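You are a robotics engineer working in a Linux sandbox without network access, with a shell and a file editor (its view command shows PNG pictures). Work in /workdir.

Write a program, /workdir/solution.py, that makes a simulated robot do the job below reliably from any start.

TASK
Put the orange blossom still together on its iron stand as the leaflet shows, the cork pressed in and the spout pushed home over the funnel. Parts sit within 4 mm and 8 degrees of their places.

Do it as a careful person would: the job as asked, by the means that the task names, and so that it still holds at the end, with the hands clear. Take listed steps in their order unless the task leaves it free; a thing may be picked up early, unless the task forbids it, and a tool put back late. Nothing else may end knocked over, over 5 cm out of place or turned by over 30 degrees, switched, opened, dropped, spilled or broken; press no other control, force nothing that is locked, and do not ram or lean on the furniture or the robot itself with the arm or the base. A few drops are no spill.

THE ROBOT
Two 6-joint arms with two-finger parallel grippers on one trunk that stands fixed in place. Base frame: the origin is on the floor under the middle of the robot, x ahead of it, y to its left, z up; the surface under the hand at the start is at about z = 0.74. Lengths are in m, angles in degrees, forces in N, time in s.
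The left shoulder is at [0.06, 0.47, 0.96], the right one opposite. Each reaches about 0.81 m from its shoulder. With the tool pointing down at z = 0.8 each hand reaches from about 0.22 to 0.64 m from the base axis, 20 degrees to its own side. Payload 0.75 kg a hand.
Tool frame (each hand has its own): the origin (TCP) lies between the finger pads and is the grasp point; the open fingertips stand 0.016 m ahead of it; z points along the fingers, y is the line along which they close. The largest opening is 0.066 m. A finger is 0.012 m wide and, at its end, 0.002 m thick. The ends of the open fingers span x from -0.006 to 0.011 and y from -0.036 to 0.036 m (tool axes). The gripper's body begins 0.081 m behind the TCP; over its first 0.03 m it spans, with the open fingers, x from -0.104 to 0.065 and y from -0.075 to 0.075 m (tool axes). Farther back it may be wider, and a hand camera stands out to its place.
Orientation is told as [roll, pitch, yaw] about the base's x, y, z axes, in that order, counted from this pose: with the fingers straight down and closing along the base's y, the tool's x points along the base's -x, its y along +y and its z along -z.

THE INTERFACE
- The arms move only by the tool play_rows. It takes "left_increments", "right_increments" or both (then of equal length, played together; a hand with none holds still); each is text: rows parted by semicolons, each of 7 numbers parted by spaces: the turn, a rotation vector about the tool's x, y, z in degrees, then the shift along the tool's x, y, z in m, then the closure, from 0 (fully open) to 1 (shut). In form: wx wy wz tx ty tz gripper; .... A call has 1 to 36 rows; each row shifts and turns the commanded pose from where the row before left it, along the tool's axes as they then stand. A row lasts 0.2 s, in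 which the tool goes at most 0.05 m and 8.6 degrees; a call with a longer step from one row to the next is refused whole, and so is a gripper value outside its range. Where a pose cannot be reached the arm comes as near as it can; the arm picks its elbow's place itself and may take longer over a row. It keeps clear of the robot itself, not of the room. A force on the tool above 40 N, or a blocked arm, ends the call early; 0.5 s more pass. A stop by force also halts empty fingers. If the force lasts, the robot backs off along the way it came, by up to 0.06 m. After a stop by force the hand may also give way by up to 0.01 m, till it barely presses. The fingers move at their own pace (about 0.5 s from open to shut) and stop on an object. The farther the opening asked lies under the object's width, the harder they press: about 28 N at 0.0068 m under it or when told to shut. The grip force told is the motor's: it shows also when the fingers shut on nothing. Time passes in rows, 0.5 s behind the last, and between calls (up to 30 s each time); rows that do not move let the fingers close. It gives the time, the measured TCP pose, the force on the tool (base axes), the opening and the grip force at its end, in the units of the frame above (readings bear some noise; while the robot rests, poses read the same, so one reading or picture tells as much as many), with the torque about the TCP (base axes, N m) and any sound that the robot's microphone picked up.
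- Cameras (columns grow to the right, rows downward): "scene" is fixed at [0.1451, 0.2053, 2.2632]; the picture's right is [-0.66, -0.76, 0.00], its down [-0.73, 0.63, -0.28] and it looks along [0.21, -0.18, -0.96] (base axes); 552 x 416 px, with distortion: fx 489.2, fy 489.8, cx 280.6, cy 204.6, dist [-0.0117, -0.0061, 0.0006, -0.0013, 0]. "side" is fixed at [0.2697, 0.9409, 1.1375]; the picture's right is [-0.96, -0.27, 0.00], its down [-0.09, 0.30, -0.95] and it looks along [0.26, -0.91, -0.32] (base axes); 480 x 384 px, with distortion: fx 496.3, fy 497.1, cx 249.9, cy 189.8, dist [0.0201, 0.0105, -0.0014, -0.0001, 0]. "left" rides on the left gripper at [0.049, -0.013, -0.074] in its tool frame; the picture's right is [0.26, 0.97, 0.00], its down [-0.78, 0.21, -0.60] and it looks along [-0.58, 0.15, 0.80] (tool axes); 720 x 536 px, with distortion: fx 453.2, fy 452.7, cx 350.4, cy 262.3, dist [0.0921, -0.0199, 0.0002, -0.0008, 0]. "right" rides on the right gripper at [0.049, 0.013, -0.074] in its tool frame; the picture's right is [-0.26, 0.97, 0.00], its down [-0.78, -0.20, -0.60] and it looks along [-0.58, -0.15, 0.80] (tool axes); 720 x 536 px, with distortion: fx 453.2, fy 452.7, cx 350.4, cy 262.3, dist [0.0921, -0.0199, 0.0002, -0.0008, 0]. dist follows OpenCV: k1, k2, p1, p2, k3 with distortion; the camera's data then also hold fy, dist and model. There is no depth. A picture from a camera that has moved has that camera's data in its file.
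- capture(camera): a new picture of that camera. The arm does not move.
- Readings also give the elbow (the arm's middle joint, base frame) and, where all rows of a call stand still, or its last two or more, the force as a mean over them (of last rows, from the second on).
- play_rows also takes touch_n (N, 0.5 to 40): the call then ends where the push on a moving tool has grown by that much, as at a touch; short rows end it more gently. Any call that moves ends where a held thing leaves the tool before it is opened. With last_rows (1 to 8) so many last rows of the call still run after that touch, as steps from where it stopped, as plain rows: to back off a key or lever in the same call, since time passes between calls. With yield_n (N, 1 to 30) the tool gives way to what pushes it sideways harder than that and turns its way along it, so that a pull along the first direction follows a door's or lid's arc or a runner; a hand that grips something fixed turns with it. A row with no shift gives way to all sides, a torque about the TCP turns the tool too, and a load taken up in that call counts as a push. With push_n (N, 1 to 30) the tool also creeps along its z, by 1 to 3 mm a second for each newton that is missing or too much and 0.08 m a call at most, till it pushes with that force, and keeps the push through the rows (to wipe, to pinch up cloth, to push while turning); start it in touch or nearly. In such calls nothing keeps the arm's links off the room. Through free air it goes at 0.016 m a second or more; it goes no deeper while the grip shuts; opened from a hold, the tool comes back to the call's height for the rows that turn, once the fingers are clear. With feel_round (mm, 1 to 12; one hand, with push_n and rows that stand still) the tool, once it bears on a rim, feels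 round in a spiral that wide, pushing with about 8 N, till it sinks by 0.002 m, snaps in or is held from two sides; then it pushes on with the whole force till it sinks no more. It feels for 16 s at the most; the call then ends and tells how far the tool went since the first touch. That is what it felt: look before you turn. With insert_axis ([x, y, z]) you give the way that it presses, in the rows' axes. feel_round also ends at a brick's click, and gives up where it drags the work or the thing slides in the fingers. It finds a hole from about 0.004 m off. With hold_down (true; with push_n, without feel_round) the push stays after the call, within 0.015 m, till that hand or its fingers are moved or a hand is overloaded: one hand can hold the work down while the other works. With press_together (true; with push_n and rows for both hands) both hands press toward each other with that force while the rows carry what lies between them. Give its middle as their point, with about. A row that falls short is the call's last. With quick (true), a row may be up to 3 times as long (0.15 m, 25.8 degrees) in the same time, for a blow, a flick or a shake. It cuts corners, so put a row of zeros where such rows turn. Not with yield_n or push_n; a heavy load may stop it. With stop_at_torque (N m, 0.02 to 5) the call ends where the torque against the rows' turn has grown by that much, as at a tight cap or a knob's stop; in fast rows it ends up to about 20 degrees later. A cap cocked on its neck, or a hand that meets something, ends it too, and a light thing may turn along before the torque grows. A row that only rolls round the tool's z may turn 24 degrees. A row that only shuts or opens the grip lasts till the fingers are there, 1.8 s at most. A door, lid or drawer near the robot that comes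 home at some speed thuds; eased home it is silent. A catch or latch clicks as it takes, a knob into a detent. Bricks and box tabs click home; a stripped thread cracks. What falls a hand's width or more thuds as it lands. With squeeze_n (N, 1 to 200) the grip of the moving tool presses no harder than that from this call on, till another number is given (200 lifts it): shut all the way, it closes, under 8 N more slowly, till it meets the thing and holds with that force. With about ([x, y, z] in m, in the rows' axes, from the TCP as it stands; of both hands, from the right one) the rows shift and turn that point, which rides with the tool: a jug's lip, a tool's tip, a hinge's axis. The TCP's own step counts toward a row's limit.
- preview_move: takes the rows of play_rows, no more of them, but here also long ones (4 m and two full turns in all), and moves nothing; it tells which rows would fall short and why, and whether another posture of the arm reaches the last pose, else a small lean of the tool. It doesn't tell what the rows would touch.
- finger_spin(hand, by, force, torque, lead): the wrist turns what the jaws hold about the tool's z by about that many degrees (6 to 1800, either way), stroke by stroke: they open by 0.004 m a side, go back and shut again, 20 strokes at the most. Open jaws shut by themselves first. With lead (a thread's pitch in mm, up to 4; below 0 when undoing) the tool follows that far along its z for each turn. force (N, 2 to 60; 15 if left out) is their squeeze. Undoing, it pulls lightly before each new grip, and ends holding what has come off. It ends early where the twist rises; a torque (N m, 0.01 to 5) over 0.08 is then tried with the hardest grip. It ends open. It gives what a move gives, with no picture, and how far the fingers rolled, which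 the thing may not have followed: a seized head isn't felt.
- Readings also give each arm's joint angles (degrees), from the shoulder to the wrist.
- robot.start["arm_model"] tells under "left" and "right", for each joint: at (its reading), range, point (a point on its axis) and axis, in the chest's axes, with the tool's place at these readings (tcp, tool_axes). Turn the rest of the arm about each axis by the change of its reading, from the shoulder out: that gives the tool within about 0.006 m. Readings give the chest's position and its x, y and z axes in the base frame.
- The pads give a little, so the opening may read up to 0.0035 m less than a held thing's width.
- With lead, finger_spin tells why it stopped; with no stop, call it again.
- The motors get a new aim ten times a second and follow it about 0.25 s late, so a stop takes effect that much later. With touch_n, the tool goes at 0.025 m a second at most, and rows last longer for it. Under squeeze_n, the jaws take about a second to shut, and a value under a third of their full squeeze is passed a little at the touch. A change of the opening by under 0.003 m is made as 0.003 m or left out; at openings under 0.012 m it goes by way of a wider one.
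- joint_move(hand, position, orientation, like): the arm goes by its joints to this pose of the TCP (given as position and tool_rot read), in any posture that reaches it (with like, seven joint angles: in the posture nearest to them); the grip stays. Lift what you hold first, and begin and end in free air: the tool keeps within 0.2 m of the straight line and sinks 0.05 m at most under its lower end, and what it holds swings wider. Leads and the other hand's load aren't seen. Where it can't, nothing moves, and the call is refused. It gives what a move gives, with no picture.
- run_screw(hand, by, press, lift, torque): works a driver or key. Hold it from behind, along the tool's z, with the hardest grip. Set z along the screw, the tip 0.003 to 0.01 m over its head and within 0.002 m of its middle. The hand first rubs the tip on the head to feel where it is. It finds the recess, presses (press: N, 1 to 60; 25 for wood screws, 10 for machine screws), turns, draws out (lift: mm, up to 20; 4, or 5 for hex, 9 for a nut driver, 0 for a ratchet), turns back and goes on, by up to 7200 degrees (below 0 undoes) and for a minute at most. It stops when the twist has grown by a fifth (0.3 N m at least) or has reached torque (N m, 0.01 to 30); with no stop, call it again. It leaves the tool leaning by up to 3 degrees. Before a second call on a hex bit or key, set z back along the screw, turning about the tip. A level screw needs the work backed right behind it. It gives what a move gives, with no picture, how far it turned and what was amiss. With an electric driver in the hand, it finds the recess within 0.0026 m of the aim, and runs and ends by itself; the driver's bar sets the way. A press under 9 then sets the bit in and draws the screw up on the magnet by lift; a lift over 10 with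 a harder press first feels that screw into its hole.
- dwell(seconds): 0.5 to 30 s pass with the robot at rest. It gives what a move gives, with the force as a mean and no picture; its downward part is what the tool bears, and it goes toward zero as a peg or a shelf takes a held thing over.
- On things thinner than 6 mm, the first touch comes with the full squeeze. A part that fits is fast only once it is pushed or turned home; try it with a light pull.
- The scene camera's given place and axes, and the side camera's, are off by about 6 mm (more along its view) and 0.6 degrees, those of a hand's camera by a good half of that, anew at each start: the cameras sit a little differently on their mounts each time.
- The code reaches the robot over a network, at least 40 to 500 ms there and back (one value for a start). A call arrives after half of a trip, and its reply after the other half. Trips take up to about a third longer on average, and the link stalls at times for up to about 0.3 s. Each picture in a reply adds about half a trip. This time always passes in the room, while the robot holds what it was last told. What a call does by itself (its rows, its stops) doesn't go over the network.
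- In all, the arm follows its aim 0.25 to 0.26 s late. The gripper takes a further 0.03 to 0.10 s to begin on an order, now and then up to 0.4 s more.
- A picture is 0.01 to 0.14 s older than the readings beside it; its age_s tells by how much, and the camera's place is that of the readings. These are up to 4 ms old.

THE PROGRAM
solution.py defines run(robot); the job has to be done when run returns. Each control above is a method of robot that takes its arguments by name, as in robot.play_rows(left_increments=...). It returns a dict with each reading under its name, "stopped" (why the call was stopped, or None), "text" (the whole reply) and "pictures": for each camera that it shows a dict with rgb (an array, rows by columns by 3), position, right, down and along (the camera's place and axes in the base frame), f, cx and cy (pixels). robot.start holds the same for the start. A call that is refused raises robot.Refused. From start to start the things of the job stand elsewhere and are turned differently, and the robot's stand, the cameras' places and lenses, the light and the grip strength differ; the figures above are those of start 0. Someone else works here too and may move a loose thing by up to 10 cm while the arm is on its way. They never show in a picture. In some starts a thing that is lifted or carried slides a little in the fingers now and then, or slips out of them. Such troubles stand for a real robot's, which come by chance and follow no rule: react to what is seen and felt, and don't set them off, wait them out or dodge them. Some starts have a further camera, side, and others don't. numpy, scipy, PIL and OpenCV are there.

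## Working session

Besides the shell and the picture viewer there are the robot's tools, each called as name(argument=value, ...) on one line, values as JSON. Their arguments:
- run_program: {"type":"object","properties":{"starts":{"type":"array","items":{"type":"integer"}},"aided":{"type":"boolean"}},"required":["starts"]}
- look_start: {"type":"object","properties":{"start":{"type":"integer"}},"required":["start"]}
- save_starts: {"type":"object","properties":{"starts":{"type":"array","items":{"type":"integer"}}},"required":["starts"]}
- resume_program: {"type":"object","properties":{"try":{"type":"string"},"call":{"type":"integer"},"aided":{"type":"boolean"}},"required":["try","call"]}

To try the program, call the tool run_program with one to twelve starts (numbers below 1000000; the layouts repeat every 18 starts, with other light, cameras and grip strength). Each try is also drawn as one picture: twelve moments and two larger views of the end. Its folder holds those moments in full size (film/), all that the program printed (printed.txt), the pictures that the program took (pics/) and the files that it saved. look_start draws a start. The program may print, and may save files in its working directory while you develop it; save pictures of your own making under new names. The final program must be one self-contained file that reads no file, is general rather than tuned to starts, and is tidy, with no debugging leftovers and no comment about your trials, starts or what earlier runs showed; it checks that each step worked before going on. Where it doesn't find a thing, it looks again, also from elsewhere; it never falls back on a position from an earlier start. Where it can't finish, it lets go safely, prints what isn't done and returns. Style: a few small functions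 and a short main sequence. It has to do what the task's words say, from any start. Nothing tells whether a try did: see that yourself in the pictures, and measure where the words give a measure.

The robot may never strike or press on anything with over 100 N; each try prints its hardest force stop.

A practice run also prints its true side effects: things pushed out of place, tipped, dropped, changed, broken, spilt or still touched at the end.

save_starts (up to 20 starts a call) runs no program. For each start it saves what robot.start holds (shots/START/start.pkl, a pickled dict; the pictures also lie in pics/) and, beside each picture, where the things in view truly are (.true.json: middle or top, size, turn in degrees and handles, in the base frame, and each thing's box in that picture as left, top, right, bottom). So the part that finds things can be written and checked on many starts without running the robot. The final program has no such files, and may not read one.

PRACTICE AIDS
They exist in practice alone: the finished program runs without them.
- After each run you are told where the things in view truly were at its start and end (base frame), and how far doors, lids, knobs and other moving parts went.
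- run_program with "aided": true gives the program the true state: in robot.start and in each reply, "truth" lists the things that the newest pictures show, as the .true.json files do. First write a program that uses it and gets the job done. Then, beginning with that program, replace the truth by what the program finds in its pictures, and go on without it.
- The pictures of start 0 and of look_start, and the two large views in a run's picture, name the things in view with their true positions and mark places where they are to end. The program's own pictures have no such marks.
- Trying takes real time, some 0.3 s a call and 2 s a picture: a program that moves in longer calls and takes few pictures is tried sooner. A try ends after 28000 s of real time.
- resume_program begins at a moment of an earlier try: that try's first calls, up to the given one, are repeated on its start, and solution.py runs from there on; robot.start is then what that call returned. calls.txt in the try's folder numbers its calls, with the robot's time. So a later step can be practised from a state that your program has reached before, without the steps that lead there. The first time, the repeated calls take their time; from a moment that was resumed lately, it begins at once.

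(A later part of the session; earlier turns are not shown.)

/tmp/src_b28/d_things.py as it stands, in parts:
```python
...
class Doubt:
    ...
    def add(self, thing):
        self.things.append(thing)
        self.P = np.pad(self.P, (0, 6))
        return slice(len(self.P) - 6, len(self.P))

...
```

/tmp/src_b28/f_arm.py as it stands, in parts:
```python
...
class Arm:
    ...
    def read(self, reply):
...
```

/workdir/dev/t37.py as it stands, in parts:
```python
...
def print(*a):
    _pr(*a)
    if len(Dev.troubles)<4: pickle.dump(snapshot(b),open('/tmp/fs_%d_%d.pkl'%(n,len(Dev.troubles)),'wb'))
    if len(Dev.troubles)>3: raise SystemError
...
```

```bash
cd /workdir && cat src/k_seat.py src/l_stand.py
```

```text
# ---------------------------------------------------------------- seating parts

HARDEST = 36   # N, as the motors tell it
TIP = mm(4, 0, 16)


def ideal(part):
    """A part's pose if it and all under it sat just in the middle of their seats."""
    return ideal(part.parent) @ part.kind.seat if part.parent else part.at


def displaced(bench):
    """Whether the stand is still empty, and has left the place to which it was brought."""
    stand = bench.parts["stand"]
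    return bench.parts[ORDER[0]].parent is not stand and (stand.lost or misfit(stand, bench.berth)[0] > 0.025)


class Seating:
    """Brings a held part into its seat, under the other hand's camera."""

    def __init__(self, bench, leg, inward):
        self.bench, self.leg, self.arm, self.helper, self.part = bench, leg, leg.arm, bench.other(leg.arm), leg.arm.held
        entry = self.part.kind.seat[:3, :3] @ self.part.kind.entry[:3, 3]
        self.way, self.depth, self.inward, self.bearings = unit(entry), norm(entry), inward, []
        # Heavy parts are set down firmly, light ones so as not to drag their support; the cork is pressed home later.
        self.end = -0.002 if self.part.name in WEIGHTS else 0.003 if self.part.name == "cork" else 0.0005

    def target(self, off):
        """The part's pose that far short of its seat. Once inside, it keeps to the side where the still's axis is."""
        return shifted(self.leg.support.at @ pose(off * self.way) @ self.leg.local, self.inward * (off < self.depth - 0.003))

    def offset(self):
        """How far the part's foot is short of its seat and beside the way to it, and how far the part is turned."""
        along = (apply(inv(self.leg.support.at), self.part.at[:3, 3]) - self.leg.local[:3, 3]) @ self.way
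        return along, norm((self.part.at - self.target(along))[:3, 3]), misfit(self.part, self.target(0))[2]

    def advance(self, off, pace=0.003):
        """Takes the part to its target, spun or leant by a few degrees where the arm wouldn't reach otherwise."""
        arm, at = self.arm, self.target(off)
        axis = unit(np.cross(UP, shoulder(arm.side) - at[:3, 3]))
        turns = np.radians(np.c_[*grid(range(5), (0, 4, -4, 8, -8) if self.part.round else 0)]) @ (axis, UP)
        tools = np.array([nudged(at, (0, 0, 0, *by)) for by in turns]) @ arm.grip
        self.bench.move({arm: tools[np.minimum(arm.leeway(arm.solve(tools)), -1).argmax()]}, pace)

    def watch(self, off):
        """Takes the other hand's camera to a new view of the part's foot."""
        reach, steepness = 0.15 + 1.3 * self.part.shape.radius, 40 if self.part.name == "cooler" else 25
        self.arm.bound = self.target(0) @ self.arm.grip
        self.bearings.append(self.bench.watch(self.helper, self.target(off)[:3, 3], reach, steepness, self.bearings[-2:]))

    def look(self, slip=SLIP / 4):
        """Finds the part and its support with both hands' cameras, allowing for a slide in the fingers."""
        stand, seen = self.bench.parts["stand"], []
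        if self.part.name == "spout" and self.offset()[0] > self.depth:
            self.part.loosen_roll(6)   # its round sleeve rolls between the pads
        for more in (1, 4, 10):
            if self.part not in seen:
                self.arm.pad.loosen(slip * more)
            elif more > 1:
                stand.loosen(more * spread((2, 2, 0), (0, 0, 1)))
            seen = self.bench.look(self.helper) + self.bench.look(self.arm)
            if not self.arm.holds():
                raise Trouble(f"the {self.part.name} has left the fingers")
            if displaced(self.bench):
                raise Trouble("the stand isn't where it was")
            if self.part in seen and (self.leg.support in seen or self.leg.support.parent in seen):
                return
        raise Trouble(f"the {self.part.name} doesn't show over its seat")

    def line_up(self):
        """Holds the part just off its entry, as seen from two sides."""
        for off, slip in ((0.018, SLIP / 2), (0.007, SLIP / 4)):
            self.watch(self.depth + off)
            self.look(slip)
            self.advance(self.depth + off, 0.006)
        for _ in range(5):
            self.look()
            along, across, turned = self.offset()
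            if across < 0.0014 and along < self.depth + 0.009 and turned < 2.5:
                break
            self.advance(self.depth + 0.005)
        self.arm.free_sag = self.arm.sag

    def lower(self):
        """Moves the part in by short steps, till it goes no farther."""
        stuck = 0
        for _ in range(30):
            before = self.offset()[0]
            self.advance(max(before - (0.006 if before > self.depth - 0.008 else 0.01), self.end))
            stuck = stuck + 1 if before - self.offset()[0] < 0.0015 else 0
            if stuck == 2 or self.offset()[0] < self.end + 0.0007:
                break
        self.arm.tool.loosen(WOBBLE / 2)

    def rise(self, off):
        self.bench.relax(self.arm)
        way = self.leg.support.at[:3, :3] @ self.way
        self.bench.move({self.arm: shifted(self.arm.tool.at, way * (off - self.offset()[0]))}, within=0.003, tries=2)

    def true_enough(self, attempt):
        """Whether the part lies well enough in its seat, asking less with each attempt."""
        _, across, turned = self.offset()
        swung = abs(heading((inv(self.target(0)) @ self.part.at)[:3, 0])) * (self.part.name == "cooler")
        return self.part.name in ("cork", "spout") or (   # their fit guides these two
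            across < 0.002 + 0.0005 * attempt and turned < 3.5 + 0.5 * attempt and swung < 1 + 0.5 * attempt)

    def run(self):
        """Seats the part and lets it go once it is seen to sit; tells whether it still shows then."""
        self.bench.travel(self.arm, self.target(self.depth + 0.04) @ self.arm.grip)
        self.line_up()
        for attempt in range(5):
            self.lower()
            self.look(SLIP / 2)
            short = self.offset()[0] - max(self.end, 0.0005)
            if short < 0.002 and self.true_enough(attempt):
                let_go(self.bench, self.arm, self.leg.support)
                settle(self.leg.support)
                return self.part in self.bench.look(self.helper) + self.bench.look(self.arm)
            if short < (0.002 if attempt % 2 else 0.005):
                self.rise(max(self.end, 0) + 0.005)
            else:
                self.rise(self.depth + 0.016)
                self.line_up()
        raise Trouble(f"the {self.part.name} doesn't go into its seat")


def sits(bench, part, slack=0):
    """Whether a part is in its seat."""
    support = bench.parts[part.kind.support]
    across, height, turned = misfit(part, support.at @ part.kind.seat)
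    widest = 0.0027 if part.name == "spout" else 0.0035
    return part.parent is support and across < widest + slack and abs(height) < 0.004 and turned < 6.5


def settle(part):
    """Takes a part in its seat and those under it to stand square, but perhaps nudged a little."""
    if part.parent is None:
        return part.loosen(spread((1, 1, 0), (0, 0, 0.5)))
    settle(part.parent)
    seat, middle = part.kind.seat, part.shape.middle
    shift = np.clip(apply(part.local, middle) - apply(seat, middle), -0.003, 0.003) * (1, 1, 0)
    yaw = 0 if part.round else heading(part.local[:3, 0])
    unsure = spread((1.2, 1.2, 0.4), (0.15, 0.15, 0 if part.round else 1.5))
    part.put(part.parent, shifted(seat @ turn(2, yaw), shift), spread(1.5, 4) if part.name == "spout" else unsure)


def gauge(bench, part):
    """Looks at the still from two sides; gives the shift that brings the next part in its stack nearer to its axis."""
    support, arm = bench.parts[part.kind.support], bench.arms[0]
    if part.name not in STACKED:
        return np.zeros(3)
    settle(support)
    bench.park(bench.other(arm))
    for side in (90, 180):
        along = heading(bench.parts["stand"].at[:3, 0]) - side
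        bench.watch(arm, bench.parts["boiler"].middle(), 0.38, 35, seek=[along])
        bench.look(arm)
    return np.clip(0.7 * (ideal(support) - support.at)[:3, 3], -0.0012, 0.0012) * (1, 1, 0)


def carry(bench, part, leg, inward=0):
    """Takes a part to the end of a leg; tells whether it was seen in its seat then."""
    if leg.ease < BARELY:
        raise Trouble(f"no hand can carry the {part.name}")
    take(bench, leg.arm, part, leg.grip)
    lift(bench, leg.arm)
    return Seating(bench, leg, inward).run() if leg.support else set_down(bench, leg.arm, leg.local)


def make_ready(bench, part):
    """Finds a part on the table, and slides it nearer if it is too heavy to lift at arm's length."""
    inspect(bench, part)
    drag = Planner(bench, part).drag()
    if drag:
        arm, grip, track, swept = drag
        for other in swept:
            persist(bench, put_aside, other, [apply(track, part.shape.skin * (1, 1, 0)).reshape(-1, 3)])
        pull(bench, arm, part, grip, track)
        inspect(bench, part)


def put_aside(bench, part, keep_off=()):
    make_ready(bench, part)
    carry(bench, part, Planner(bench, part).aside(keep_off))
    return True


def sort_out(bench, part):
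    """While the still isn't yet in the way, moves a part to where one hand can later take it to its seat."""
    later = Planner(bench, part).foresight()
    ease, stranded = later.to_seat(part.at).ease, later.reach(part.at) < DOABLE
    if ease > 0.35 or Planner(bench, part).aside().ease < max(ease + 0.15, DOABLE + (0 if stranded else 0.05)):
        return True
    return not put_aside(bench, part)


def found_seated(bench, part):
    """Has a close look at a part that may be on its support already; tells whether it sits."""
    settle(part.parent)
    part.loosen(spread(3, 3))
    if not review(bench, part):
        give_up_for_lost(part)
    return sits(bench, part)


def bring(bench, part):
    """Makes room at a part's seat and carries it there, or a stage nearer; tells whether it sits."""
    survey(bench)
    if displaced(bench):
        persist(bench, shift_stand, bench.parts["stand"])
    hindering, keep_off = Planner(bench, part).hindrances()
    for other in hindering:
        persist(bench, put_aside, other, keep_off)
    inward = gauge(bench, part)
    if part.parent is None:
        make_ready(bench, part)
    return carry(bench, part, Planner(bench, part).plan(), inward) and sits(bench, part)


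def fit(bench, part):
    """Tries to get a part into its seat; tells whether it sits."""
    seated = part.parent and found_seated(bench, part) or bring(bench, part)
    if seated:
        settle(part)
    return seated


def press_down(bench, arm):
    """Pushes down harder and harder, till something snaps home or gives way."""
    start, arm.free_sag = arm.tool.at, arm.sag
    for _ in range(45):
        sunk = (start - arm.tool.at)[2, 3]
        if bench.snapped or sunk > 0.014 or abs(arm.force[2]) > HARDEST:
            break
        bench.move({arm: shifted(start, -(sunk + 0.003) * UP)}, 0.002)
    bench.relax(arm)
    bench.move({arm: shifted(arm.tool.at, 0.04 * UP)}, 0.008)


def press_cork(bench, cork):
    """Presses the cork home from above, with the fingertips; tells whether it has snapped in."""
    if bench.snapped:
        return True
    if bench.troubles:
        persist(bench, fit, cork)
    tools = mm(0, 0, 27) @ pointing(*grid(range(0, 360, 15), (0, 10, 20, 30), (0, 180))) @ inv(TIP)
    room = Room(bench, [cork])
    eases = {arm: np.minimum(*(ease_of(arm, cork.at @ mm(0, 0, z) @ tools, 0.03, room) for z in (0, 40)))
             - 0.5 * tools[:, 2, 2] + 0.05 * bench.whim(len(tools)) for arm in bench.arms}
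    arm = max(eases, key=lambda arm: eases[arm].max())
    tool = tools[eases[arm].argmax()]
    bench.park(bench.other(arm))
    arm.opening = 0.03
    bench.travel(arm, cork.at @ mm(0, 0, 40) @ tool)
    sight(bench, arm, cork)
    bench.move({arm: cork.at @ mm(0, 0, 14) @ tool}, 0.008, 0.003, tries=2)
    sight(bench, arm, cork)
    bench.grip(arm, 0.004)
    bench.move({arm: cork.at @ mm(0, 0, 5) @ tool}, within=0.002, tries=3)
    press_down(bench, arm)
    settle(cork)
    if not bench.snapped:
        raise Trouble("the cork didn't snap home")
    return True


# ---------------------------------------------------------------- sliding the stand to where both arms reach it

BOILER_AT, STAND_HEADING = 0.482 - 0.03j, np.radians(75)   # places on the table are complex numbers here
REACHES = (1, 0.66), (-1, 0.638)                           # of the left arm with the sieve, the right with the cooler
GYRATION = 0.075                                           # of the stand's friction on the table
# Ways of shifting the stand, as arrays over many of them: its place and heading so far, the cost, which
# parts it sweeps, and for each pull the arm, the grip, and the places and headings along it.
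Ways = namedtuple("Ways", "place yaw cost swept arms grips places yaws")


def some(ways, which):
    return Ways(*(values[which] for values in ways))


def stand_poses(place, yaw):
    return pose(np.stack([place.real, place.imag, np.full(place.shape, TABLE)], -1)) @ turn(2, np.degrees(yaw))


def pulled(place, yaw, pin, stroke, steps=10):
    """The places and headings of the stand while a pin on it is pulled straight."""
    track = [(place, yaw)]
    for _ in range(steps):
        lever = pin * np.exp(1j * yaw)
        yaw = yaw + (lever.conj() * stroke / steps).imag / (GYRATION ** 2 + abs(lever) ** 2)
        place = place + lever + stroke / steps - pin * np.exp(1j * yaw)
        track.append((place, yaw))
    return (np.stack(values, -1) for values in zip(*track))


class Shifting:
    """Searches for the fewest pulls that bring the stand into place, with the fewest parts to put aside."""

    def __init__(self, bench, fixed):
        self.bench, self.stand, self.rng = bench, bench.parts["stand"], np.random.default_rng(bench.troubles)
        self.others = [part for part in bench.parts.values() if part is not self.stand and not part.lost]
        self.spots = np.array([complex(*part.middle()[:2]) for part in self.others])
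        self.radii = np.array([np.percentile(np.linalg.norm((part.skin() - part.middle())[:, :2], axis=1), 98) for part in self.others])
        self.tops = np.array([part.skin()[:, 2].max() for part in self.others])
        self.late = np.array([part.name in LEFT_OF_STILL for part in self.others])
        self.fixed = np.array([part.name in fixed for part in self.others])
        self.bother = 0.7 + 1.5 * ((self.tops > TABLE + 0.06) & ~self.late)
        x = self.stand.skin()[:, 0]
        self.limits = min(bench.top[0][0], x.min() - 0.005), max(bench.top[1][0], x.max() + 0.005)
        self.grips = self.stand.kind.grips
        self.usable = [np.flatnonzero(hand_room(arm, self.stand, 0.025, TABLE) > 0.4) for arm in bench.arms]

    def gaps(self, place, yaw):
        """The room between the stand and each of the other things."""
        q = (self.spots - place[..., None]) * np.exp(-1j * yaw[..., None])
        x = np.clip(q.real, -0.1, 0.1)
        return np.hypot(q.real - x, np.maximum(abs(q.imag) - 0.0257 + 0.0816 * x, 0)) - 0.0295 - self.radii

    def misplacement(self, ways):
        """The cost of leaving the stand so: off its best pose, or with the boiler's seat beyond an arm's easy reach."""
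        boiler = ways.place + SEATS[0] / 1000 * np.exp(1j * ways.yaw)
        off, swung = boiler - BOILER_AT, wrap(np.degrees(ways.yaw - STAND_HEADING))
        beyond = [np.maximum(abs(boiler - complex(*shoulder(side)[:2])) - reach, 0) for side, reach in REACHES]
        return np.square([off.real / 0.02, off.imag / 0.028, swung / 16, beyond[0] / 0.008, beyond[1] / 0.008]).sum(0)

    def in_the_way(self, ways):
        """The parts that are swept, or would be left too near a seat."""
        big, small = (ways.place + x / 1000 * np.exp(1j * ways.yaw) for x in SEATS)
        crowding = (abs(self.spots - big[..., None]) < 0.15) | (abs(self.spots - small[..., None]) < self.radii + 0.06) & self.late
        return (ways.swept | crowding) & ~self.fixed

    def reaches(self, arms, tools):
        """Whether each arm gets through its row of poses, with no joint swinging round on the way."""
        left, right = self.bench.arms
        angles = np.where(arms[:, None, None], right.solve(tools), left.solve(tools))
        return (left.leeway(angles) > 6).all(1) & (abs(np.diff(angles, axis=1)) < 60).all((1, 2))

    def within_limits(self, places, yaws):
        corners = np.array([-0.1 - 0.034j, -0.1 + 0.034j, 0.1 - 0.018j, 0.1 + 0.018j])
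        x = (places[..., None] + np.exp(1j * yaws)[..., None] * corners).real
        return (x.min((1, 2)) - 0.03 > self.limits[0]) & (x.max((1, 2)) + 0.03 < self.limits[1])

    @staticmethod
    def hands(tools):
        """Balls that hold the hand, with room to spare, as it comes, pulls and leaves: their places and radii."""
        hand = hand_balls(0, 0.03)[np.r_[1:FINGER_BALLS:3, FINGER_BALLS:FINGER_BALLS + 11]]
        return apply(np.concatenate([tools, tools[:, [0, -1]] @ STANDOFF], 1), hand[:, :3]), hand[:, 3] + 0.7 * hand[:, 4] + 0.004

    def sweeps(self, places, yaws, tools):
        """Which of the other things the stand or the hand would come too near in each pull."""
        gaps, margin = self.gaps(places, yaws), 0.008 + 0.08 * abs(places - places[:, :1])[..., None]
        swept = (gaps < np.minimum(gaps[:, :1] - 0.002, margin)).any(1)
        balls, room = self.hands(tools)
        flat = balls[..., :2] @ (1, 1j)
        for k, (spot, radius, top) in enumerate(zip(self.spots, self.radii, self.tops)):
            swept[:, k] |= ((abs(flat - spot) < radius + room) & (balls[..., 2] < top + room)).any((1, 2))
        return swept

    def random_pulls(self, ways, count):
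        """Pulls that start from the ways and head more or less for the goal: which way, arm, grip, pin and stroke."""
        rng, i, arms = self.rng, self.rng.integers(len(ways.cost), size=2 * count), np.repeat((0, 1), count)
        grips = np.concatenate([rng.choice(usable, count) for usable in self.usable])
        able = self.reaches(arms, (stand_poses(ways.place[i], ways.yaw[i]) @ self.grips[grips])[:, None])
        i, arms, grips = (np.repeat(values[able], 3) for values in (i, arms, grips))
        pins = (self.grips @ PAD)[grips, :2, 3] @ (1, 1j)
        direct = BOILER_AT + (pins - SEATS[0] / 1000) * np.exp(1j * STAND_HEADING) - ways.place[i] - pins * np.exp(1j * ways.yaw[i])
        stray = rng.choice((0.012, 0.03, 0.1), len(i))
        return i, arms, grips, pins, direct * (1 - 8 * stray * rng.random(len(i))) + stray * (rng.normal(size=(len(i), 2)) @ (1, 1j))

    def extend(self, ways):
        """Many ways that are one pull longer."""
        i, arms, grips, pins, strokes = self.random_pulls(ways, 20000)
        places, yaws = pulled(ways.place[i], ways.yaw[i], pins, strokes)
        tools = stand_poses(places[:, ::5], yaws[:, ::5]) @ self.grips[grips, None]
        able = self.reaches(arms, tools) & self.within_limits(places, yaws)
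        i, arms, grips, strokes, places, yaws, tools = (values[able] for values in (i, arms, grips, strokes, places, yaws, tools))
        swept = ways.swept[i] | self.sweeps(places, yaws, tools)
        history = (np.concatenate([old[i], new[:, None]], 1) for old, new in zip(ways[4:], (arms, grips, places, yaws)))
        longer = Ways(places[:, -1], yaws[:, -1], ways.cost[i] + 1 + 2 * abs(strokes), swept, *history)
        return some(longer, ~(swept & self.fixed).any(1))

    def plan(self):
        """The best way found, as a single one of Ways."""
        at, none = self.stand.at, np.zeros((1, 0), int)
        ways = Ways(np.array([complex(*at[:2, 3])]), np.radians([heading(at[:3, 0])]), np.zeros(1),
                    np.zeros((1, len(self.others)), bool), none, none, np.zeros((1, 0, 11)), np.zeros((1, 0, 11)))
        found = []
        for pulls in range(6):
            total = ways.cost + self.misplacement(ways) + self.in_the_way(ways) @ self.bother
            found += [(total[i], some(ways, i)) for i in np.argsort(total)[:1]]
            if not len(total) or pulls == 5 or min(cost for cost, _ in found) < pulls + 1.2:
                return min(found, key=lambda way: way[0])[1]
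            ways = some(ways, np.argsort(ways.cost + 0.6 * np.sqrt(self.misplacement(ways)) + 0.7 * ways.swept @ self.bother))
            ways = self.extend(some(ways, distinct(ways.place.real // 0.015, ways.place.imag // 0.015, ways.yaw // 0.15)[:300]))

    def keep_off(self, way):
        """Points where no part should be put."""
        outline = thinned(self.stand.shape.skin, 0.015) * 1.1
        tracks = stand_poses(np.append(way.places, way.place), np.append(way.yaws, way.yaw))
        hands = self.hands(stand_poses(way.places, way.yaws) @ self.grips[way.grips, None])
        seats = apply(tracks[-1], [(x / 1000, 0, 0) for x in SEATS])
        return [apply(tracks, outline * (1, 1, 0)).reshape(-1, 3), under(*hands), under(seats, np.array([0.13, 0.055]))]

    def blocking(self, way):
        """The parts to put aside, the tallest first."""
        return sorted(itertools.compress(self.others, self.in_the_way(way)), key=lambda part: -part.skin()[:, 2].max())

    def stuck(self, way):
        """The names of those among them for which there is no room."""
        before, names = self.bench.doubt.save(), []
        for part in self.blocking(way):
            leg = Planner(self.bench, part).aside(self.keep_off(way))
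            if leg.ease < DOABLE:
                names.append(part.name)
            else:
                part.local = leg.local
        self.bench.doubt.restore(before)
        return names


def plan_shift(bench):
    """The way of the stand, the parts to put aside first, and where they must not go."""
    fixed = [*BLOCKS]
    while True:
        shifting = Shifting(bench, fixed)
        way = shifting.plan()
        bench.berth = stand_poses(way.place, way.yaw)
        stuck = shifting.stuck(way)
        if not stuck:
            return way, shifting.blocking(way), shifting.keep_off(way)
        fixed += stuck


def shift_stand(bench, stand):
    """Clears the stand's way and gives it one pull; tells whether it is in place."""
    inspect(bench, stand)
    way, blocking, keep_off = plan_shift(bench)
    for part in blocking:
        persist(bench, put_aside, part, keep_off)
    if len(way.arms):
        track = stand_poses(way.places[0], way.yaws[0])
        pull(bench, bench.arms[way.arms[0]], stand, stand.kind.grips[way.grips[0]], track)
    return not len(way.arms)
```

```bash
cd /workdir && cat src/m_main.py build.py dev/hook.py
```

```text
# ---------------------------------------------------------------- when something goes wrong

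def give_up_for_lost(part):
    """Takes a part to have fallen on the table, somewhere under where it was."""
    part.put(None, shifted(part.at, (TABLE - part.skin()[:, 2].min()) * UP), 0)
    part.lost = part.fallen = True


def mourn(bench, part):
    """Allows for a part that has left the fingers: it may lie in or on its seat if it was over that."""
    support = bench.parts.get(part.kind.support)
    if support and misfit(part, support.at @ part.kind.seat)[0] < 0.02 + 0.5 * part.shape.radius:
        part.put(support, part.kind.seat, spread((8, 8, 5), (6, 6, 0 if part.round else 10)))
    else:
        give_up_for_lost(part)


def put_back(bench, arm):
    """Gets rid of a held part: leaves it where it rests, else puts it down on the table."""
    part, support = arm.held, bench.parts.get(arm.held.kind.support)
    across, height, turned = misfit(part, support.at @ part.kind.seat) if support else (np.inf,) * 3
    if across < 0.006 and height < 0.004 and turned < 10:
        let_go(bench, arm, support)
    elif support is None or part.skin()[:, 2].min() < TABLE + 0.006:
        let_go(bench, arm, None)
    else:
        if Room(bench, [part]).around(part.skin(), 0).min() < 0.01:
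            lift(bench, arm)
        set_down(bench, arm, Planner(bench, part).resting(arm))


def free_hands(bench):
    """Gets both hands empty and clear of what they were at."""
    for arm in bench.arms:
        if arm.holds():
            bench.relax(arm)
            put_back(bench, arm)
        elif arm.held or arm.opening < WIDEST:
            if arm.held:
                mourn(bench, arm.held)
            arm.held = None
            bench.relax(arm)
            bench.grip(arm, max(arm.opening, arm.gap + LEAVING))
            back_off(bench, arm)
    return True


def persist(bench, step, *details):
    """Repeats a step till it tells that it is done, and sorts out what goes wrong meanwhile."""
    before, tidy, why = bench.troubles, True, "it doesn't come out right"
    for _ in range(10):
        try:
            if not tidy:
                free_hands(bench)
            tidy = True
            if step(bench, *details):
                bench.troubles = before
                return
        except Trouble as trouble:
            bench.troubles, tidy, why = bench.troubles + 1, False, trouble
            print(f"Trying again: {why}.")
    raise Failure(why)


# ---------------------------------------------------------------- the job

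def get_ready(bench):
    """Learns how the cameras sit, and where everything lies."""
    if not bench.troubles:
        for arm in bench.arms:
            bench.calibrate(arm)
    survey(bench, 6)
    return True


def look_over(bench):
    """Checks the finished still, and seats again what has shifted and carries nothing; tells whether all sits."""
    parts = [bench.parts[name] for name in ORDER]
    for part in parts:
        part.loosen(spread(1.5, 1))
    if not review(bench, parts[-1]):
        persist(bench, fit, parts[-1])
    for part in parts:
        if part.name in ("lid", "funnel", "spout") and not sits(bench, part):
            persist(bench, fit, part)
            return False
        if not sits(bench, part, 0.001):
            raise Trouble(f"the {part.name} doesn't sit well")
    return True


def withdraw(bench):
    for arm in bench.arms:
        arm.opening = WIDEST
        bench.park(arm)
    return True


def run(robot):
    bench = Bench(robot)
    steps = [("finding the parts", get_ready), ("placing the stand", shift_stand, bench.parts["stand"])]
    for name in ORDER:
        if name in ("boiler", "cooler"):
            steps += [(f"laying out the {late}", sort_out, bench.parts[late]) for late in ("cork", *LEFT_OF_STILL)]
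        steps.append((f"seating the {name}", fit, bench.parts[name]))
        if name == "cork":
            steps.append(("pressing the cork in", press_cork, bench.parts[name]))
    steps.append(("the last check", look_over))
    try:
        while steps:
            persist(bench, *steps[0][1:])
            del steps[0]
    except Failure as why:
        print(f"Giving up: {why}. Not done: {', '.join(step[0] for step in steps)}.")
    try:
        persist(bench, free_hands) if steps else None
        persist(bench, withdraw)
    except Failure as why:
        print(f"The hands could not be drawn clear: {why}.")
import sys,glob,base64,zlib,os
src=''.join(open(f).read() for f in sorted(glob.glob('/workdir/src/*.py'))); snaps={}
for extra in sys.argv[1:]:
    if extra.endswith('.pkl'):
        call=int(extra[-8:-4]); t=[float(l.split()[1]) for l in open(os.path.dirname(extra)+'/calls.txt') if l.split()[0]==str(call)][0]
        snaps[t]=base64.b64encode(zlib.compress(open(extra,'rb').read())).decode()
    else: src+='\n\n'+open('/workdir/dev/'+extra+'.py').read()
if snaps: src+='\nSNAP=%r\n'%snaps
open('/workdir/solution.py','w').write(src)
import pickle,time,base64,zlib,traceback
np.set_printoptions(precision=1,suppress=True,linewidth=200,sign=' ')
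_print=print
class Dev:
    limit=1200; step=0; skip=0; depth=0; troubles=[]; calls=0; pics=0; t0=time.time(); truth={}; clock=0; f=open('log.txt','w'); tape=[]; force={}; errs={}
def log(*a):
    _print('%3d %4.0f'%(Dev.calls,Dev.clock),*a,file=Dev.f,flush=True)
class Rec:
    def __init__(s,r): s.r=r; s.start=r.start; s.Refused=r.Refused
    def __getattr__(s,n):
        def f(**k):
            d=getattr(s.r,n)(**k); Dev.calls+=1; Dev.clock=d.get('clock',Dev.clock)
            if 'truth' in d and n=='capture': Dev.truth={TRUE_NAMES[t['name']]:t for t in (d['truth']['things'] if isinstance(d['truth'],dict) else d['truth']) if t['name'] in TRUE_NAMES}
            for h in('left','right'):
                if h+'_contact_force' in d: Dev.force[h]=np.array(d[h+'_contact_force'])
            for key in d:
                if 'sound' in key or 'heard' in key: log('SOUND',key,d[key])
            if d.get('stopped'): log('STOP',d['stopped'])
            Dev.last=d; Dev.tape.append(('reply',Dev.calls,n,k,{a:v for a,v in d.items() if a not in('pictures','text','truth')}))
            if Dev.calls>Dev.limit: raise SystemError('call limit')
            return d
        return f
def snapshot(b):
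    T=b.doubt.things
    return dict(P=b.doubt.P.astype('f8'),things=[(T.index(t.parent) if t.parent else None,t.local) for t in T],lost={k:p.lost for k,p in b.parts.items()},
        arms=[dict(aim=a.aim,sag=a.sag,free_sag=a.free_sag,slack=a.slack,opening=a.opening,gap=a.gap,held=a.held and a.held.name,bound=a.bound,read=a.joints.read) for a in b.arms],
        top=getattr(b,'top',None),surveyed=b.surveyed,calls=Dev.calls,pics=Dev.pics,step=Dev.step,snapped=b.snapped,berth=b.berth,fallen={k:p.fallen for k,p in b.parts.items()})
def revive(b,s):
    while len(b.doubt.things)<len(s['things']): Thing(b.doubt)
    T=b.doubt.things; b.doubt.P=s['P'].copy()
    for t,(p,l) in zip(T,s['things']): t.parent,t.local=(None if p is None else T[p]),l
    for k,v in s['lost'].items(): b.parts[k].lost=v
    for a,d in zip(b.arms,s['arms']):
        d=dict(d); a.joints.read=d.pop('read'); h=d.pop('held'); a.held=h and b.parts[h]; a.__dict__.update(d)
    b.top=s['top']; b.surveyed=s['surveyed']; Dev.calls=s['calls']; Dev.pics=s['pics']; Dev.skip=s['step']; b.snapped=s['snapped']; b.berth=s['berth']
    for k,v in s['fallen'].items(): b.parts[k].fallen=v
def mark(b,name):
    pickle.dump(snapshot(b),open('snap_%04d.pkl'%Dev.calls,'wb')); log('=====',name); name in('end','inspect') and pickle.dump(Dev.tape,open('tape.pkl','wb'))
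def _hook(b,arm,view,scores,shown,lost):
    Dev.pics+=1; sc=b.scenery(arm)
    im=overlay(view,sc[:-1],sc); nm=lambda t:getattr(t,'name','f')
    txt=' '.join('%s %.2f'%(nm(t)[:5],s) for t,s in scores.items())+''.join(' +'+p.name for p in lost if not p.lost)
    label(im,'%d %s '%(Dev.calls,arm.name[0])+txt); cv2.imwrite('o%04d.jpg'%Dev.calls,im,[1,85])
    extra=''
    if any(p.lost for p in lost): extra+=' LOST '+','.join(p.name for p in lost if p.lost)
    Dev.errs.update({k:1000*(b.parts[k].middle()-apply(b.parts[k].at,b.parts[k].shape.middle)+apply(b.parts[k].at,np.array(CENTRES[k])/1000)-t['centre']) for k,t in Dev.truth.items() if not b.parts[k].lost})
    p=getattr(Dev,'part',None)
    if p is not None and p.name in Dev.truth and not p.lost:
        t=Dev.truth[p.name]; extra+=' | err %s tilt %.1f/%.1f'%(Dev.errs[p.name],angle(p.at[:3,2],UP),t['tilt'])
        if p.name in('cooler','spout','stand'): extra+=' yaw %.1f/%.1f'%(heading(p.at[:3,0]),t['yaw'])
        s=p.kind.support
        if s in Dev.errs and norm((p.middle()-b.parts[s].middle())[:2])<0.16:
            extra+=' rel %s'%(Dev.errs[p.name]-Dev.errs[s])
    if p is not None and p.kind.support and not p.lost:
        o=p.middle()-apply(b.parts[p.kind.support].at@p.kind.seat,p.shape.middle)
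        if norm(o)<0.1: extra+=' off %s'%(1000*o)
    for a in b.arms:
        if a.held is not None: c=change(PAD,a.pad.local); extra+=' pad %s'%np.r_[c[:3]*1000,np.degrees(c[3:])]
    log('look',arm.name[0],txt+extra)
    pic=Dev.last['pictures'][arm.name]; cam=pose(pic['position'],np.c_[pic['right'],pic['down'],pic['along']])
    Dev.tape.append(('look',Dev.calls,arm.name,view.lens.at,{k:p.at for k,p in b.parts.items() if not p.lost},[f.at for a in b.arms for f in a.fingers],sc[-1].balls,
        {k:v for k,v in pic.items() if k!='rgb'},cam,links(arm.side,arm.joints.read)[6],{nm(t):s for t,s in scores.items()},Dev.truth,[a.held and a.held.name for a in b.arms]))
    cv2.imwrite('r%04d.png'%Dev.calls,pic['rgb'][:,:,::-1])
Bench.hook=_hook
def _wrap(cls,name,after=None,before=None):
    f=getattr(cls,name) if cls else globals()[name]
    def g(*a,**k):
        if before: before(*a,**k)
        r=f(*a,**k)
        if after: after(r,*a,**k)
        return r
    if cls: setattr(cls,name,g)
    else: globals()[name]=g
def _followed(r,b,paths,**k):
  for arm,path in paths.items():
    want=b.arms and arm.joints.parent.at@links(arm.side,path[-1])[6]@arm.tool.local; c=change(want,arm.tool.at)
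    log('  go',arm.name[0],len(path),'at',np.round(arm.tool.at[:3,3]*1000).astype(int),'miss',c[:3]*1000,'%.1fd'%np.degrees(norm(c[3:])),'sag',arm.sag,'F',arm.force,'gap %.1f'%(arm.gap*1000))
_wrap(Bench,'follow',_followed)
def _played(r,b,paths,**k):
    for a,p in paths.items(): Dev.tape.append(('play',Dev.calls,a.name,joints_for(a.side,a.aim),a.joints.read.copy(),np.array(p)-a.joints.local,a.held and a.held.name,Dev.force[a.name],Dev.clock))
_wrap(Bench,'play',_played)
_wrap(Bench,'grip',lambda r,b,arm,*a,**k:log('grip',arm.name[0],'gap %.1f'%(arm.gap*1000),'force',Dev.last[arm.name+'_gripper_force']))
def _carry(b,part,leg,*a):
    Dev.part=part
    if leg.arm is None: return log('LEG none')
    T=part.at@leg.grip; E=(leg.support.at if leg.support else UPRIGHT)@leg.local@leg.grip
    log('LEG',part.name,leg.arm.name,'ease %.2f'%leg.ease,'to',leg.support.name if leg.support else leg.local[:2,3]*1000,'tilt %.0f az %.0f -> tilt %.0f az %.0f'%(angle(T[:3,2],-UP),heading(T[:3,2]),angle(E[:3,2],-UP),heading(E[:3,2])))
_wrap(None,'carry',None,_carry)
for _n in('take','set_down','let_go','inspect','free_hands','review'): _wrap(None,_n,None,lambda b,*a,_n=_n,**k:mark(b,_n))
for _n in('press_down','press_cork','look_over'): _wrap(None,_n,None,lambda b,*a,_n=_n,**k:mark(b,_n))
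for _n in('run','lower','rise'): _wrap(Seating,_n,None,lambda s,*a,_n=_n,**k:mark(s.bench,'seat.'+_n))
_wrap(Seating,'look',lambda r,s,*a:log('offset %.1f %.1f turned %.1f'%tuple(np.array(s.offset())*(1000,1000,1))))
def _gauged(r,b,p):
    if p.name in STACKED:
        s=b.parts[p.kind.support]; txt=''
        if s.name in Dev.truth and 'stand' in Dev.truth:
            t=Dev.truth['stand']; txt=' true %s'%(1000*(np.array(Dev.truth[s.name]['centre'])-t['centre']-level(t['yaw'])*(-0.06-CENTRES['stand'][0]/1000))[:2])
        log('GAUGE',p.name,'off',1000*(s.at-ideal(s))[:2,3],txt)
_wrap(None,'gauge',_gauged)
def _part(b,p,*a): Dev.part=p
_wrap(None,'inspect',None,_part)
def _sat(r,b,p,*a):
    if p.parent: log('SITS',p.name,r,'%.1f %.1f %.1f'%tuple(np.array(misfit(p,b.parts[p.kind.support].at@p.kind.seat))*(1000,1000,1)))
_wrap(None,'sits',_sat)
def _pull(b,arm,part,grip,track):
    Dev.part=part; log('LEG pull',part.name,arm.name,*['%s %.0f'%(1000*t[:2,3],heading(t[:3,0])) for t in track[[0,-1]]])
_wrap(None,'pull',None,_pull)
def print(*a):
    log(*a); Dev.troubles.append(str(a[0]))
_persist=persist
def persist(b,step,*details):
    if Dev.depth==0:
        Dev.step+=1
        if Dev.step<Dev.skip: return
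        if Dev.step==Dev.skip and any(a.held for a in b.arms): free_hands(b)
    def guarded(b,*d):
        if d: Dev.part=d[0]
        try: return step(b,*d)
        except (Trouble,Failure,SystemError): raise
        except Exception as e: log('BUG',traceback.format_exc()); raise Trouble('BUG %r'%e)
    log('STEP',step.__name__,*[d.name for d in details[:1]]); Dev.depth+=1
    try: _persist(b,guarded,*details)
    finally: Dev.depth-=1
_init=Bench.__init__
def _begin(b,robot):
    if 'SNAP' in globals(): robot.start=dict(robot.start,pictures={'scene':None}); globals()['free_top']=lambda p:None
    _init(b,robot); Dev.bench=b
    if 'SNAP' in globals(): revive(b,pickle.loads(zlib.decompress(base64.b64decode(SNAP[min(SNAP,key=lambda t:abs(t-robot.start['clock']))]))))
Bench.__init__=_begin
_run=run
def run(robot):
    try: _run(Rec(robot))
    except Exception: log(traceback.format_exc()); _print(traceback.format_exc()[-200:])
    mark(Dev.bench,'end'); _print(Dev.calls,'calls',len(Dev.troubles),'troubles',*[t[:120] for t in Dev.troubles if t.startswith('Giv')])
```

```bash
cd /workdir && cp -r src /tmp/src_pretidy && awk 'length>120 {print FILENAME":"FNR": "$0}' src/*.py; python3 - <<'E'
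import ast,re,glob
src=''.join(open(f).read() for f in sorted(glob.glob('/workdir/src/*.py')))
t=ast.parse(src)
names=set()
for n in ast.walk(t):
    if isinstance(n,(ast.FunctionDef,ast.ClassDef)): names.add(n.name)
    if isinstance(n,ast.Name) and isinstance(n.ctx,ast.Store): names.add(n.id)
    if isinstance(n,ast.Attribute) and isinstance(n.ctx,ast.Store): names.add(n.attr)
    if isinstance(n,ast.arg): names.add(n.arg)
for n in sorted(names):
    if len(re.findall(r'\b'+n+r'\b',src))<2: print('unused',n)
print(sorted([(n.end_lineno-n.lineno+1,n.name) for n in ast.walk(t) if isinstance(n,ast.FunctionDef)])[-12:])
E
```

```text
src/b_shape.py:57:     line = np.vstack([np.linspace(a, b, 2 + int(norm(b - a) / 0.005)) for a, b in zip(piece.profile, piece.profile[1:])])
src/b_shape.py:135:             hits += [(self._hit_prism(*planes, eye, rays[near]), p.stuff) for p, planes in zip(self.prisms, self.planes)]
src/c0_kin.py:43:     elbow = np.degrees(np.arccos(np.clip((d * d - UPPER_ARM ** 2 - FOREARM ** 2) / (2 * UPPER_ARM * FOREARM), -1, 1))) + BEND
src/c0_kin.py:64:     balls = [(*(f.top[i] + share * (f.bottom[i] - f.top[i]) + (0, way * gap / 2, 0)), 0.004 * share, 0.003 + 0.012 * share)
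src/c0_kin.py:65:              for way in (1, -1) for f in [finger(way)] for i in range(4) for share in (0, .06, .14, .25, .4, .55, .7, .85, 1)]
src/c1_parts.py:27:     return lathe([(7, low), (7, high)], stuff), lathe([(0, high), (10.7, high), (10.7, top - 1.5), (9.2, top), (0, top)], BRASS)
src/c1_parts.py:31:     profile = [(outer + .5, 4.4), (outer, 4.4), (outer, 16.8), (inner, 16.8), (inner - 2.2, 11.8), (inner - 2.2, 4.4), (inner - 2.7, 4.4)]
src/c1_parts.py:37:     return Shape(prism(square, 0, height, WOOD), lathe([(8, height), (8, height + .1), (7.9, height + .1), (7.9, height)], WOOD))
src/c1_parts.py:52:         Shape(lathe([(48.3, 0), (50, 0), (50, 12), (59, 12), (64.7, 22), (64.7, 64.4), (72.7, 65), (72.7, 73), (72, 73), (70.2, 69),
src/c1_parts.py:62:         Shape(lathe([(0, 0), (57.1, 0), (58.3, 5.6), (58.3, 16.9), (68.9, 16.9), (68.9, 21.5), (66.1, 24.1), (66.1, 105),
src/c1_parts.py:64:               lathe([(8.8, 64), (8.8, 70), (4.7, 70), (4.7, 104), (3.7, 106), (0, 106)], BRASS, (0, 0, 31.9), (1, 0, 0)),
src/c1_parts.py:71:         grips(0, [15, 19], (30, 45, 60, 75, 90, 105, 120, 128, 135, 143, 150), 3), 22, "cooler", mm(*CUP) @ mm(0, 0, -10.2), mm(0, 0, 10.2)),
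src/c1_parts.py:77:         Shape(lathe([(0, 0), (26.8, 0), (26.8, 59.8), (21.8, 73.7), (11.4, 83.6), (11.4, 104), (7.8, 104), (7.8, 83.6)], GLASS)),
src/c1_parts.py:81:         Shape(lathe([(0, 0), (5.6, 0), (7, 4.1), (7, 12.7), (25.5, 35.7), (25.5, 46), (24.2, 46), (24.2, 37), (4.8, 19.7)], TIN),
src/c1_parts.py:87:               *pipe([(43, 0, 0), (65.4, 0, 0), (70.8, 0, -1.1), (75.5, 0, -4.2), (78.6, 0, -8.8), (79.7, 0, -14.3)], 5, COPPER),
src/d_things.py:88:         super().__init__(doubt, Thing(doubt, unsure=spread(3.5, 0.1)), np.zeros(6), np.radians([1, 1, 1, 2.2, 2.2, 2.2]))
src/e_view.py:56:         return far.min(0), np.where(np.isfinite(far.min(0)), stuff[far.argmin(0), np.arange(len(pixels))], BACKGROUND).astype(int)
src/e_view.py:70:         self.local = self.local[view.cast(everything, view.project(proud))[0] > np.linalg.norm(proud - view.eye, axis=1) - 0.0005]
src/e_view.py:126:         before, after = (sample(self.view.tones(blur), pixels[:, None] + trials + d * blur * normals[:, None]) for d in (-1.5, 1.5))
src/f_arm.py:33:         self.joints.read, self.gap = joints_for(self.side, read_pose(reply, self.name)), reply[self.name + "_finger_gap"]
src/g_bench.py:11:     """What an arm has to keep clear of: the trunk, the table, the wall at its right, the parts and perhaps the other arm."""
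src/g_bench.py:77:         firsts = [(first is not self.start and self.cost(self.start, first), first) for first in self.raised(self.start)]
src/g_bench.py:112:             rows = {arm.name + "_increments": "; ".join(arm.rows(c[first:first + 36])) for arm, c in zip(paths, commands)}
src/g_bench.py:176:         """A tool pose from which the camera sees a point from about that far and steeply, along a sought or no shunned bearing."""
src/g_bench.py:177:         bearing, slope, far, spin = grid(range(-135, 136, 15), range(10, 81, 10), reach * np.array([.8, 1, 1.25, 1.6, 2]), range(-90, 91, 30))
src/g_bench.py:207:         return [*parts, *self.arms[0].fingers, *self.arms[1].fingers, Balls(np.vstack([self.other(arm).bulk(), arm.knuckles()]))]
src/g_bench.py:234:         jaws = Thing(self.doubt, arm.tool, shape=Shape(*(Prism(*(apply(jaw.local, end) for end in jaw.shape.prisms[0][:2]), HAND)
src/h_find.py:7: CELLS = np.stack(np.meshgrid(np.arange(0.2, 0.9, CELL), np.arange(-0.76, 0.76, CELL), TABLE, indexing="ij"), -1)[:, :, 0]
src/h_find.py:94:         return (shown[within].mean(), *((alike * (zone & shown)).sum() / ((zone & shown).sum() + 1) for zone in (within, around)))
src/h_find.py:152:     return np.array([(x.min(initial=0.32) + 0.025, y.min(initial=-0.5) + 0.025), (far - 0.02, y.max(initial=0.5) - 0.025)])
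src/i_plan.py:69:                 ease[left] = np.minimum(ease[left], ease_of(arm, tools, gap, self.room, lifting * self.weight, at[:3, 3]))
src/i_plan.py:115:         cost = np.hypot(x - part.at[0, 3], y - part.at[1, 3]) - 4 * np.minimum(free, 0.05) + 3 * np.maximum(away - 0.56, 0)
src/i_plan.py:150:         """The carry to a spot from where the part can go on to its seat later, or to the other hand, or at least be taken."""
src/i_plan.py:182:         """The loose parts that leave too little room for the part and the hand at these poses, and the points needed."""
src/j_hands.py:10:     """Looks for the parts that are lost, in so many pictures at least: first where they were, then all over the table."""
src/k_seat.py:32:         return shifted(self.leg.support.at @ pose(off * self.way) @ self.leg.local, self.inward * (off < self.depth - 0.003))
src/k_seat.py:51:         self.bearings.append(self.bench.watch(self.helper, self.target(off)[:3, 3], reach, steepness, self.bearings[-2:]))
src/l_stand.py:39:         self.radii = np.array([np.percentile(np.linalg.norm((part.skin() - part.middle())[:, :2], axis=1), 98) for part in self.others])
src/l_stand.py:65:         crowding = (abs(self.spots - big[..., None]) < 0.15) | (abs(self.spots - small[..., None]) < self.radii + 0.06) & self.late
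src/l_stand.py:83:         return apply(np.concatenate([tools, tools[:, [0, -1]] @ STANDOFF], 1), hand[:, :3]), hand[:, 3] + 0.7 * hand[:, 4] + 0.004
src/l_stand.py:102:         direct = BOILER_AT + (pins - SEATS[0] / 1000) * np.exp(1j * STAND_HEADING) - ways.place[i] - pins * np.exp(1j * ways.yaw[i])
src/l_stand.py:104:         return i, arms, grips, pins, direct * (1 - 8 * stray * rng.random(len(i))) + stray * (rng.normal(size=(len(i), 2)) @ (1, 1j))
src/l_stand.py:112:         i, arms, grips, strokes, places, yaws, tools = (values[able] for values in (i, arms, grips, strokes, places, yaws, tools))
src/l_stand.py:129:             ways = some(ways, np.argsort(ways.cost + 0.6 * np.sqrt(self.misplacement(ways)) + 0.7 * ways.swept @ self.bother))
src/l_stand.py:130:             ways = self.extend(some(ways, distinct(ways.place.real // 0.015, ways.place.imag // 0.015, ways.yaw // 0.15)[:300]))
[(18, 'look'), (18, 'places'), (18, 'run'), (18, 'survey'), (19, 'look'), (20, 'edges'), (20, 'play'), (21, 'drag'), (21, 'run'), (21, 'viewpoint'), (25, 'press_cork'), (28, 'refine')]
```

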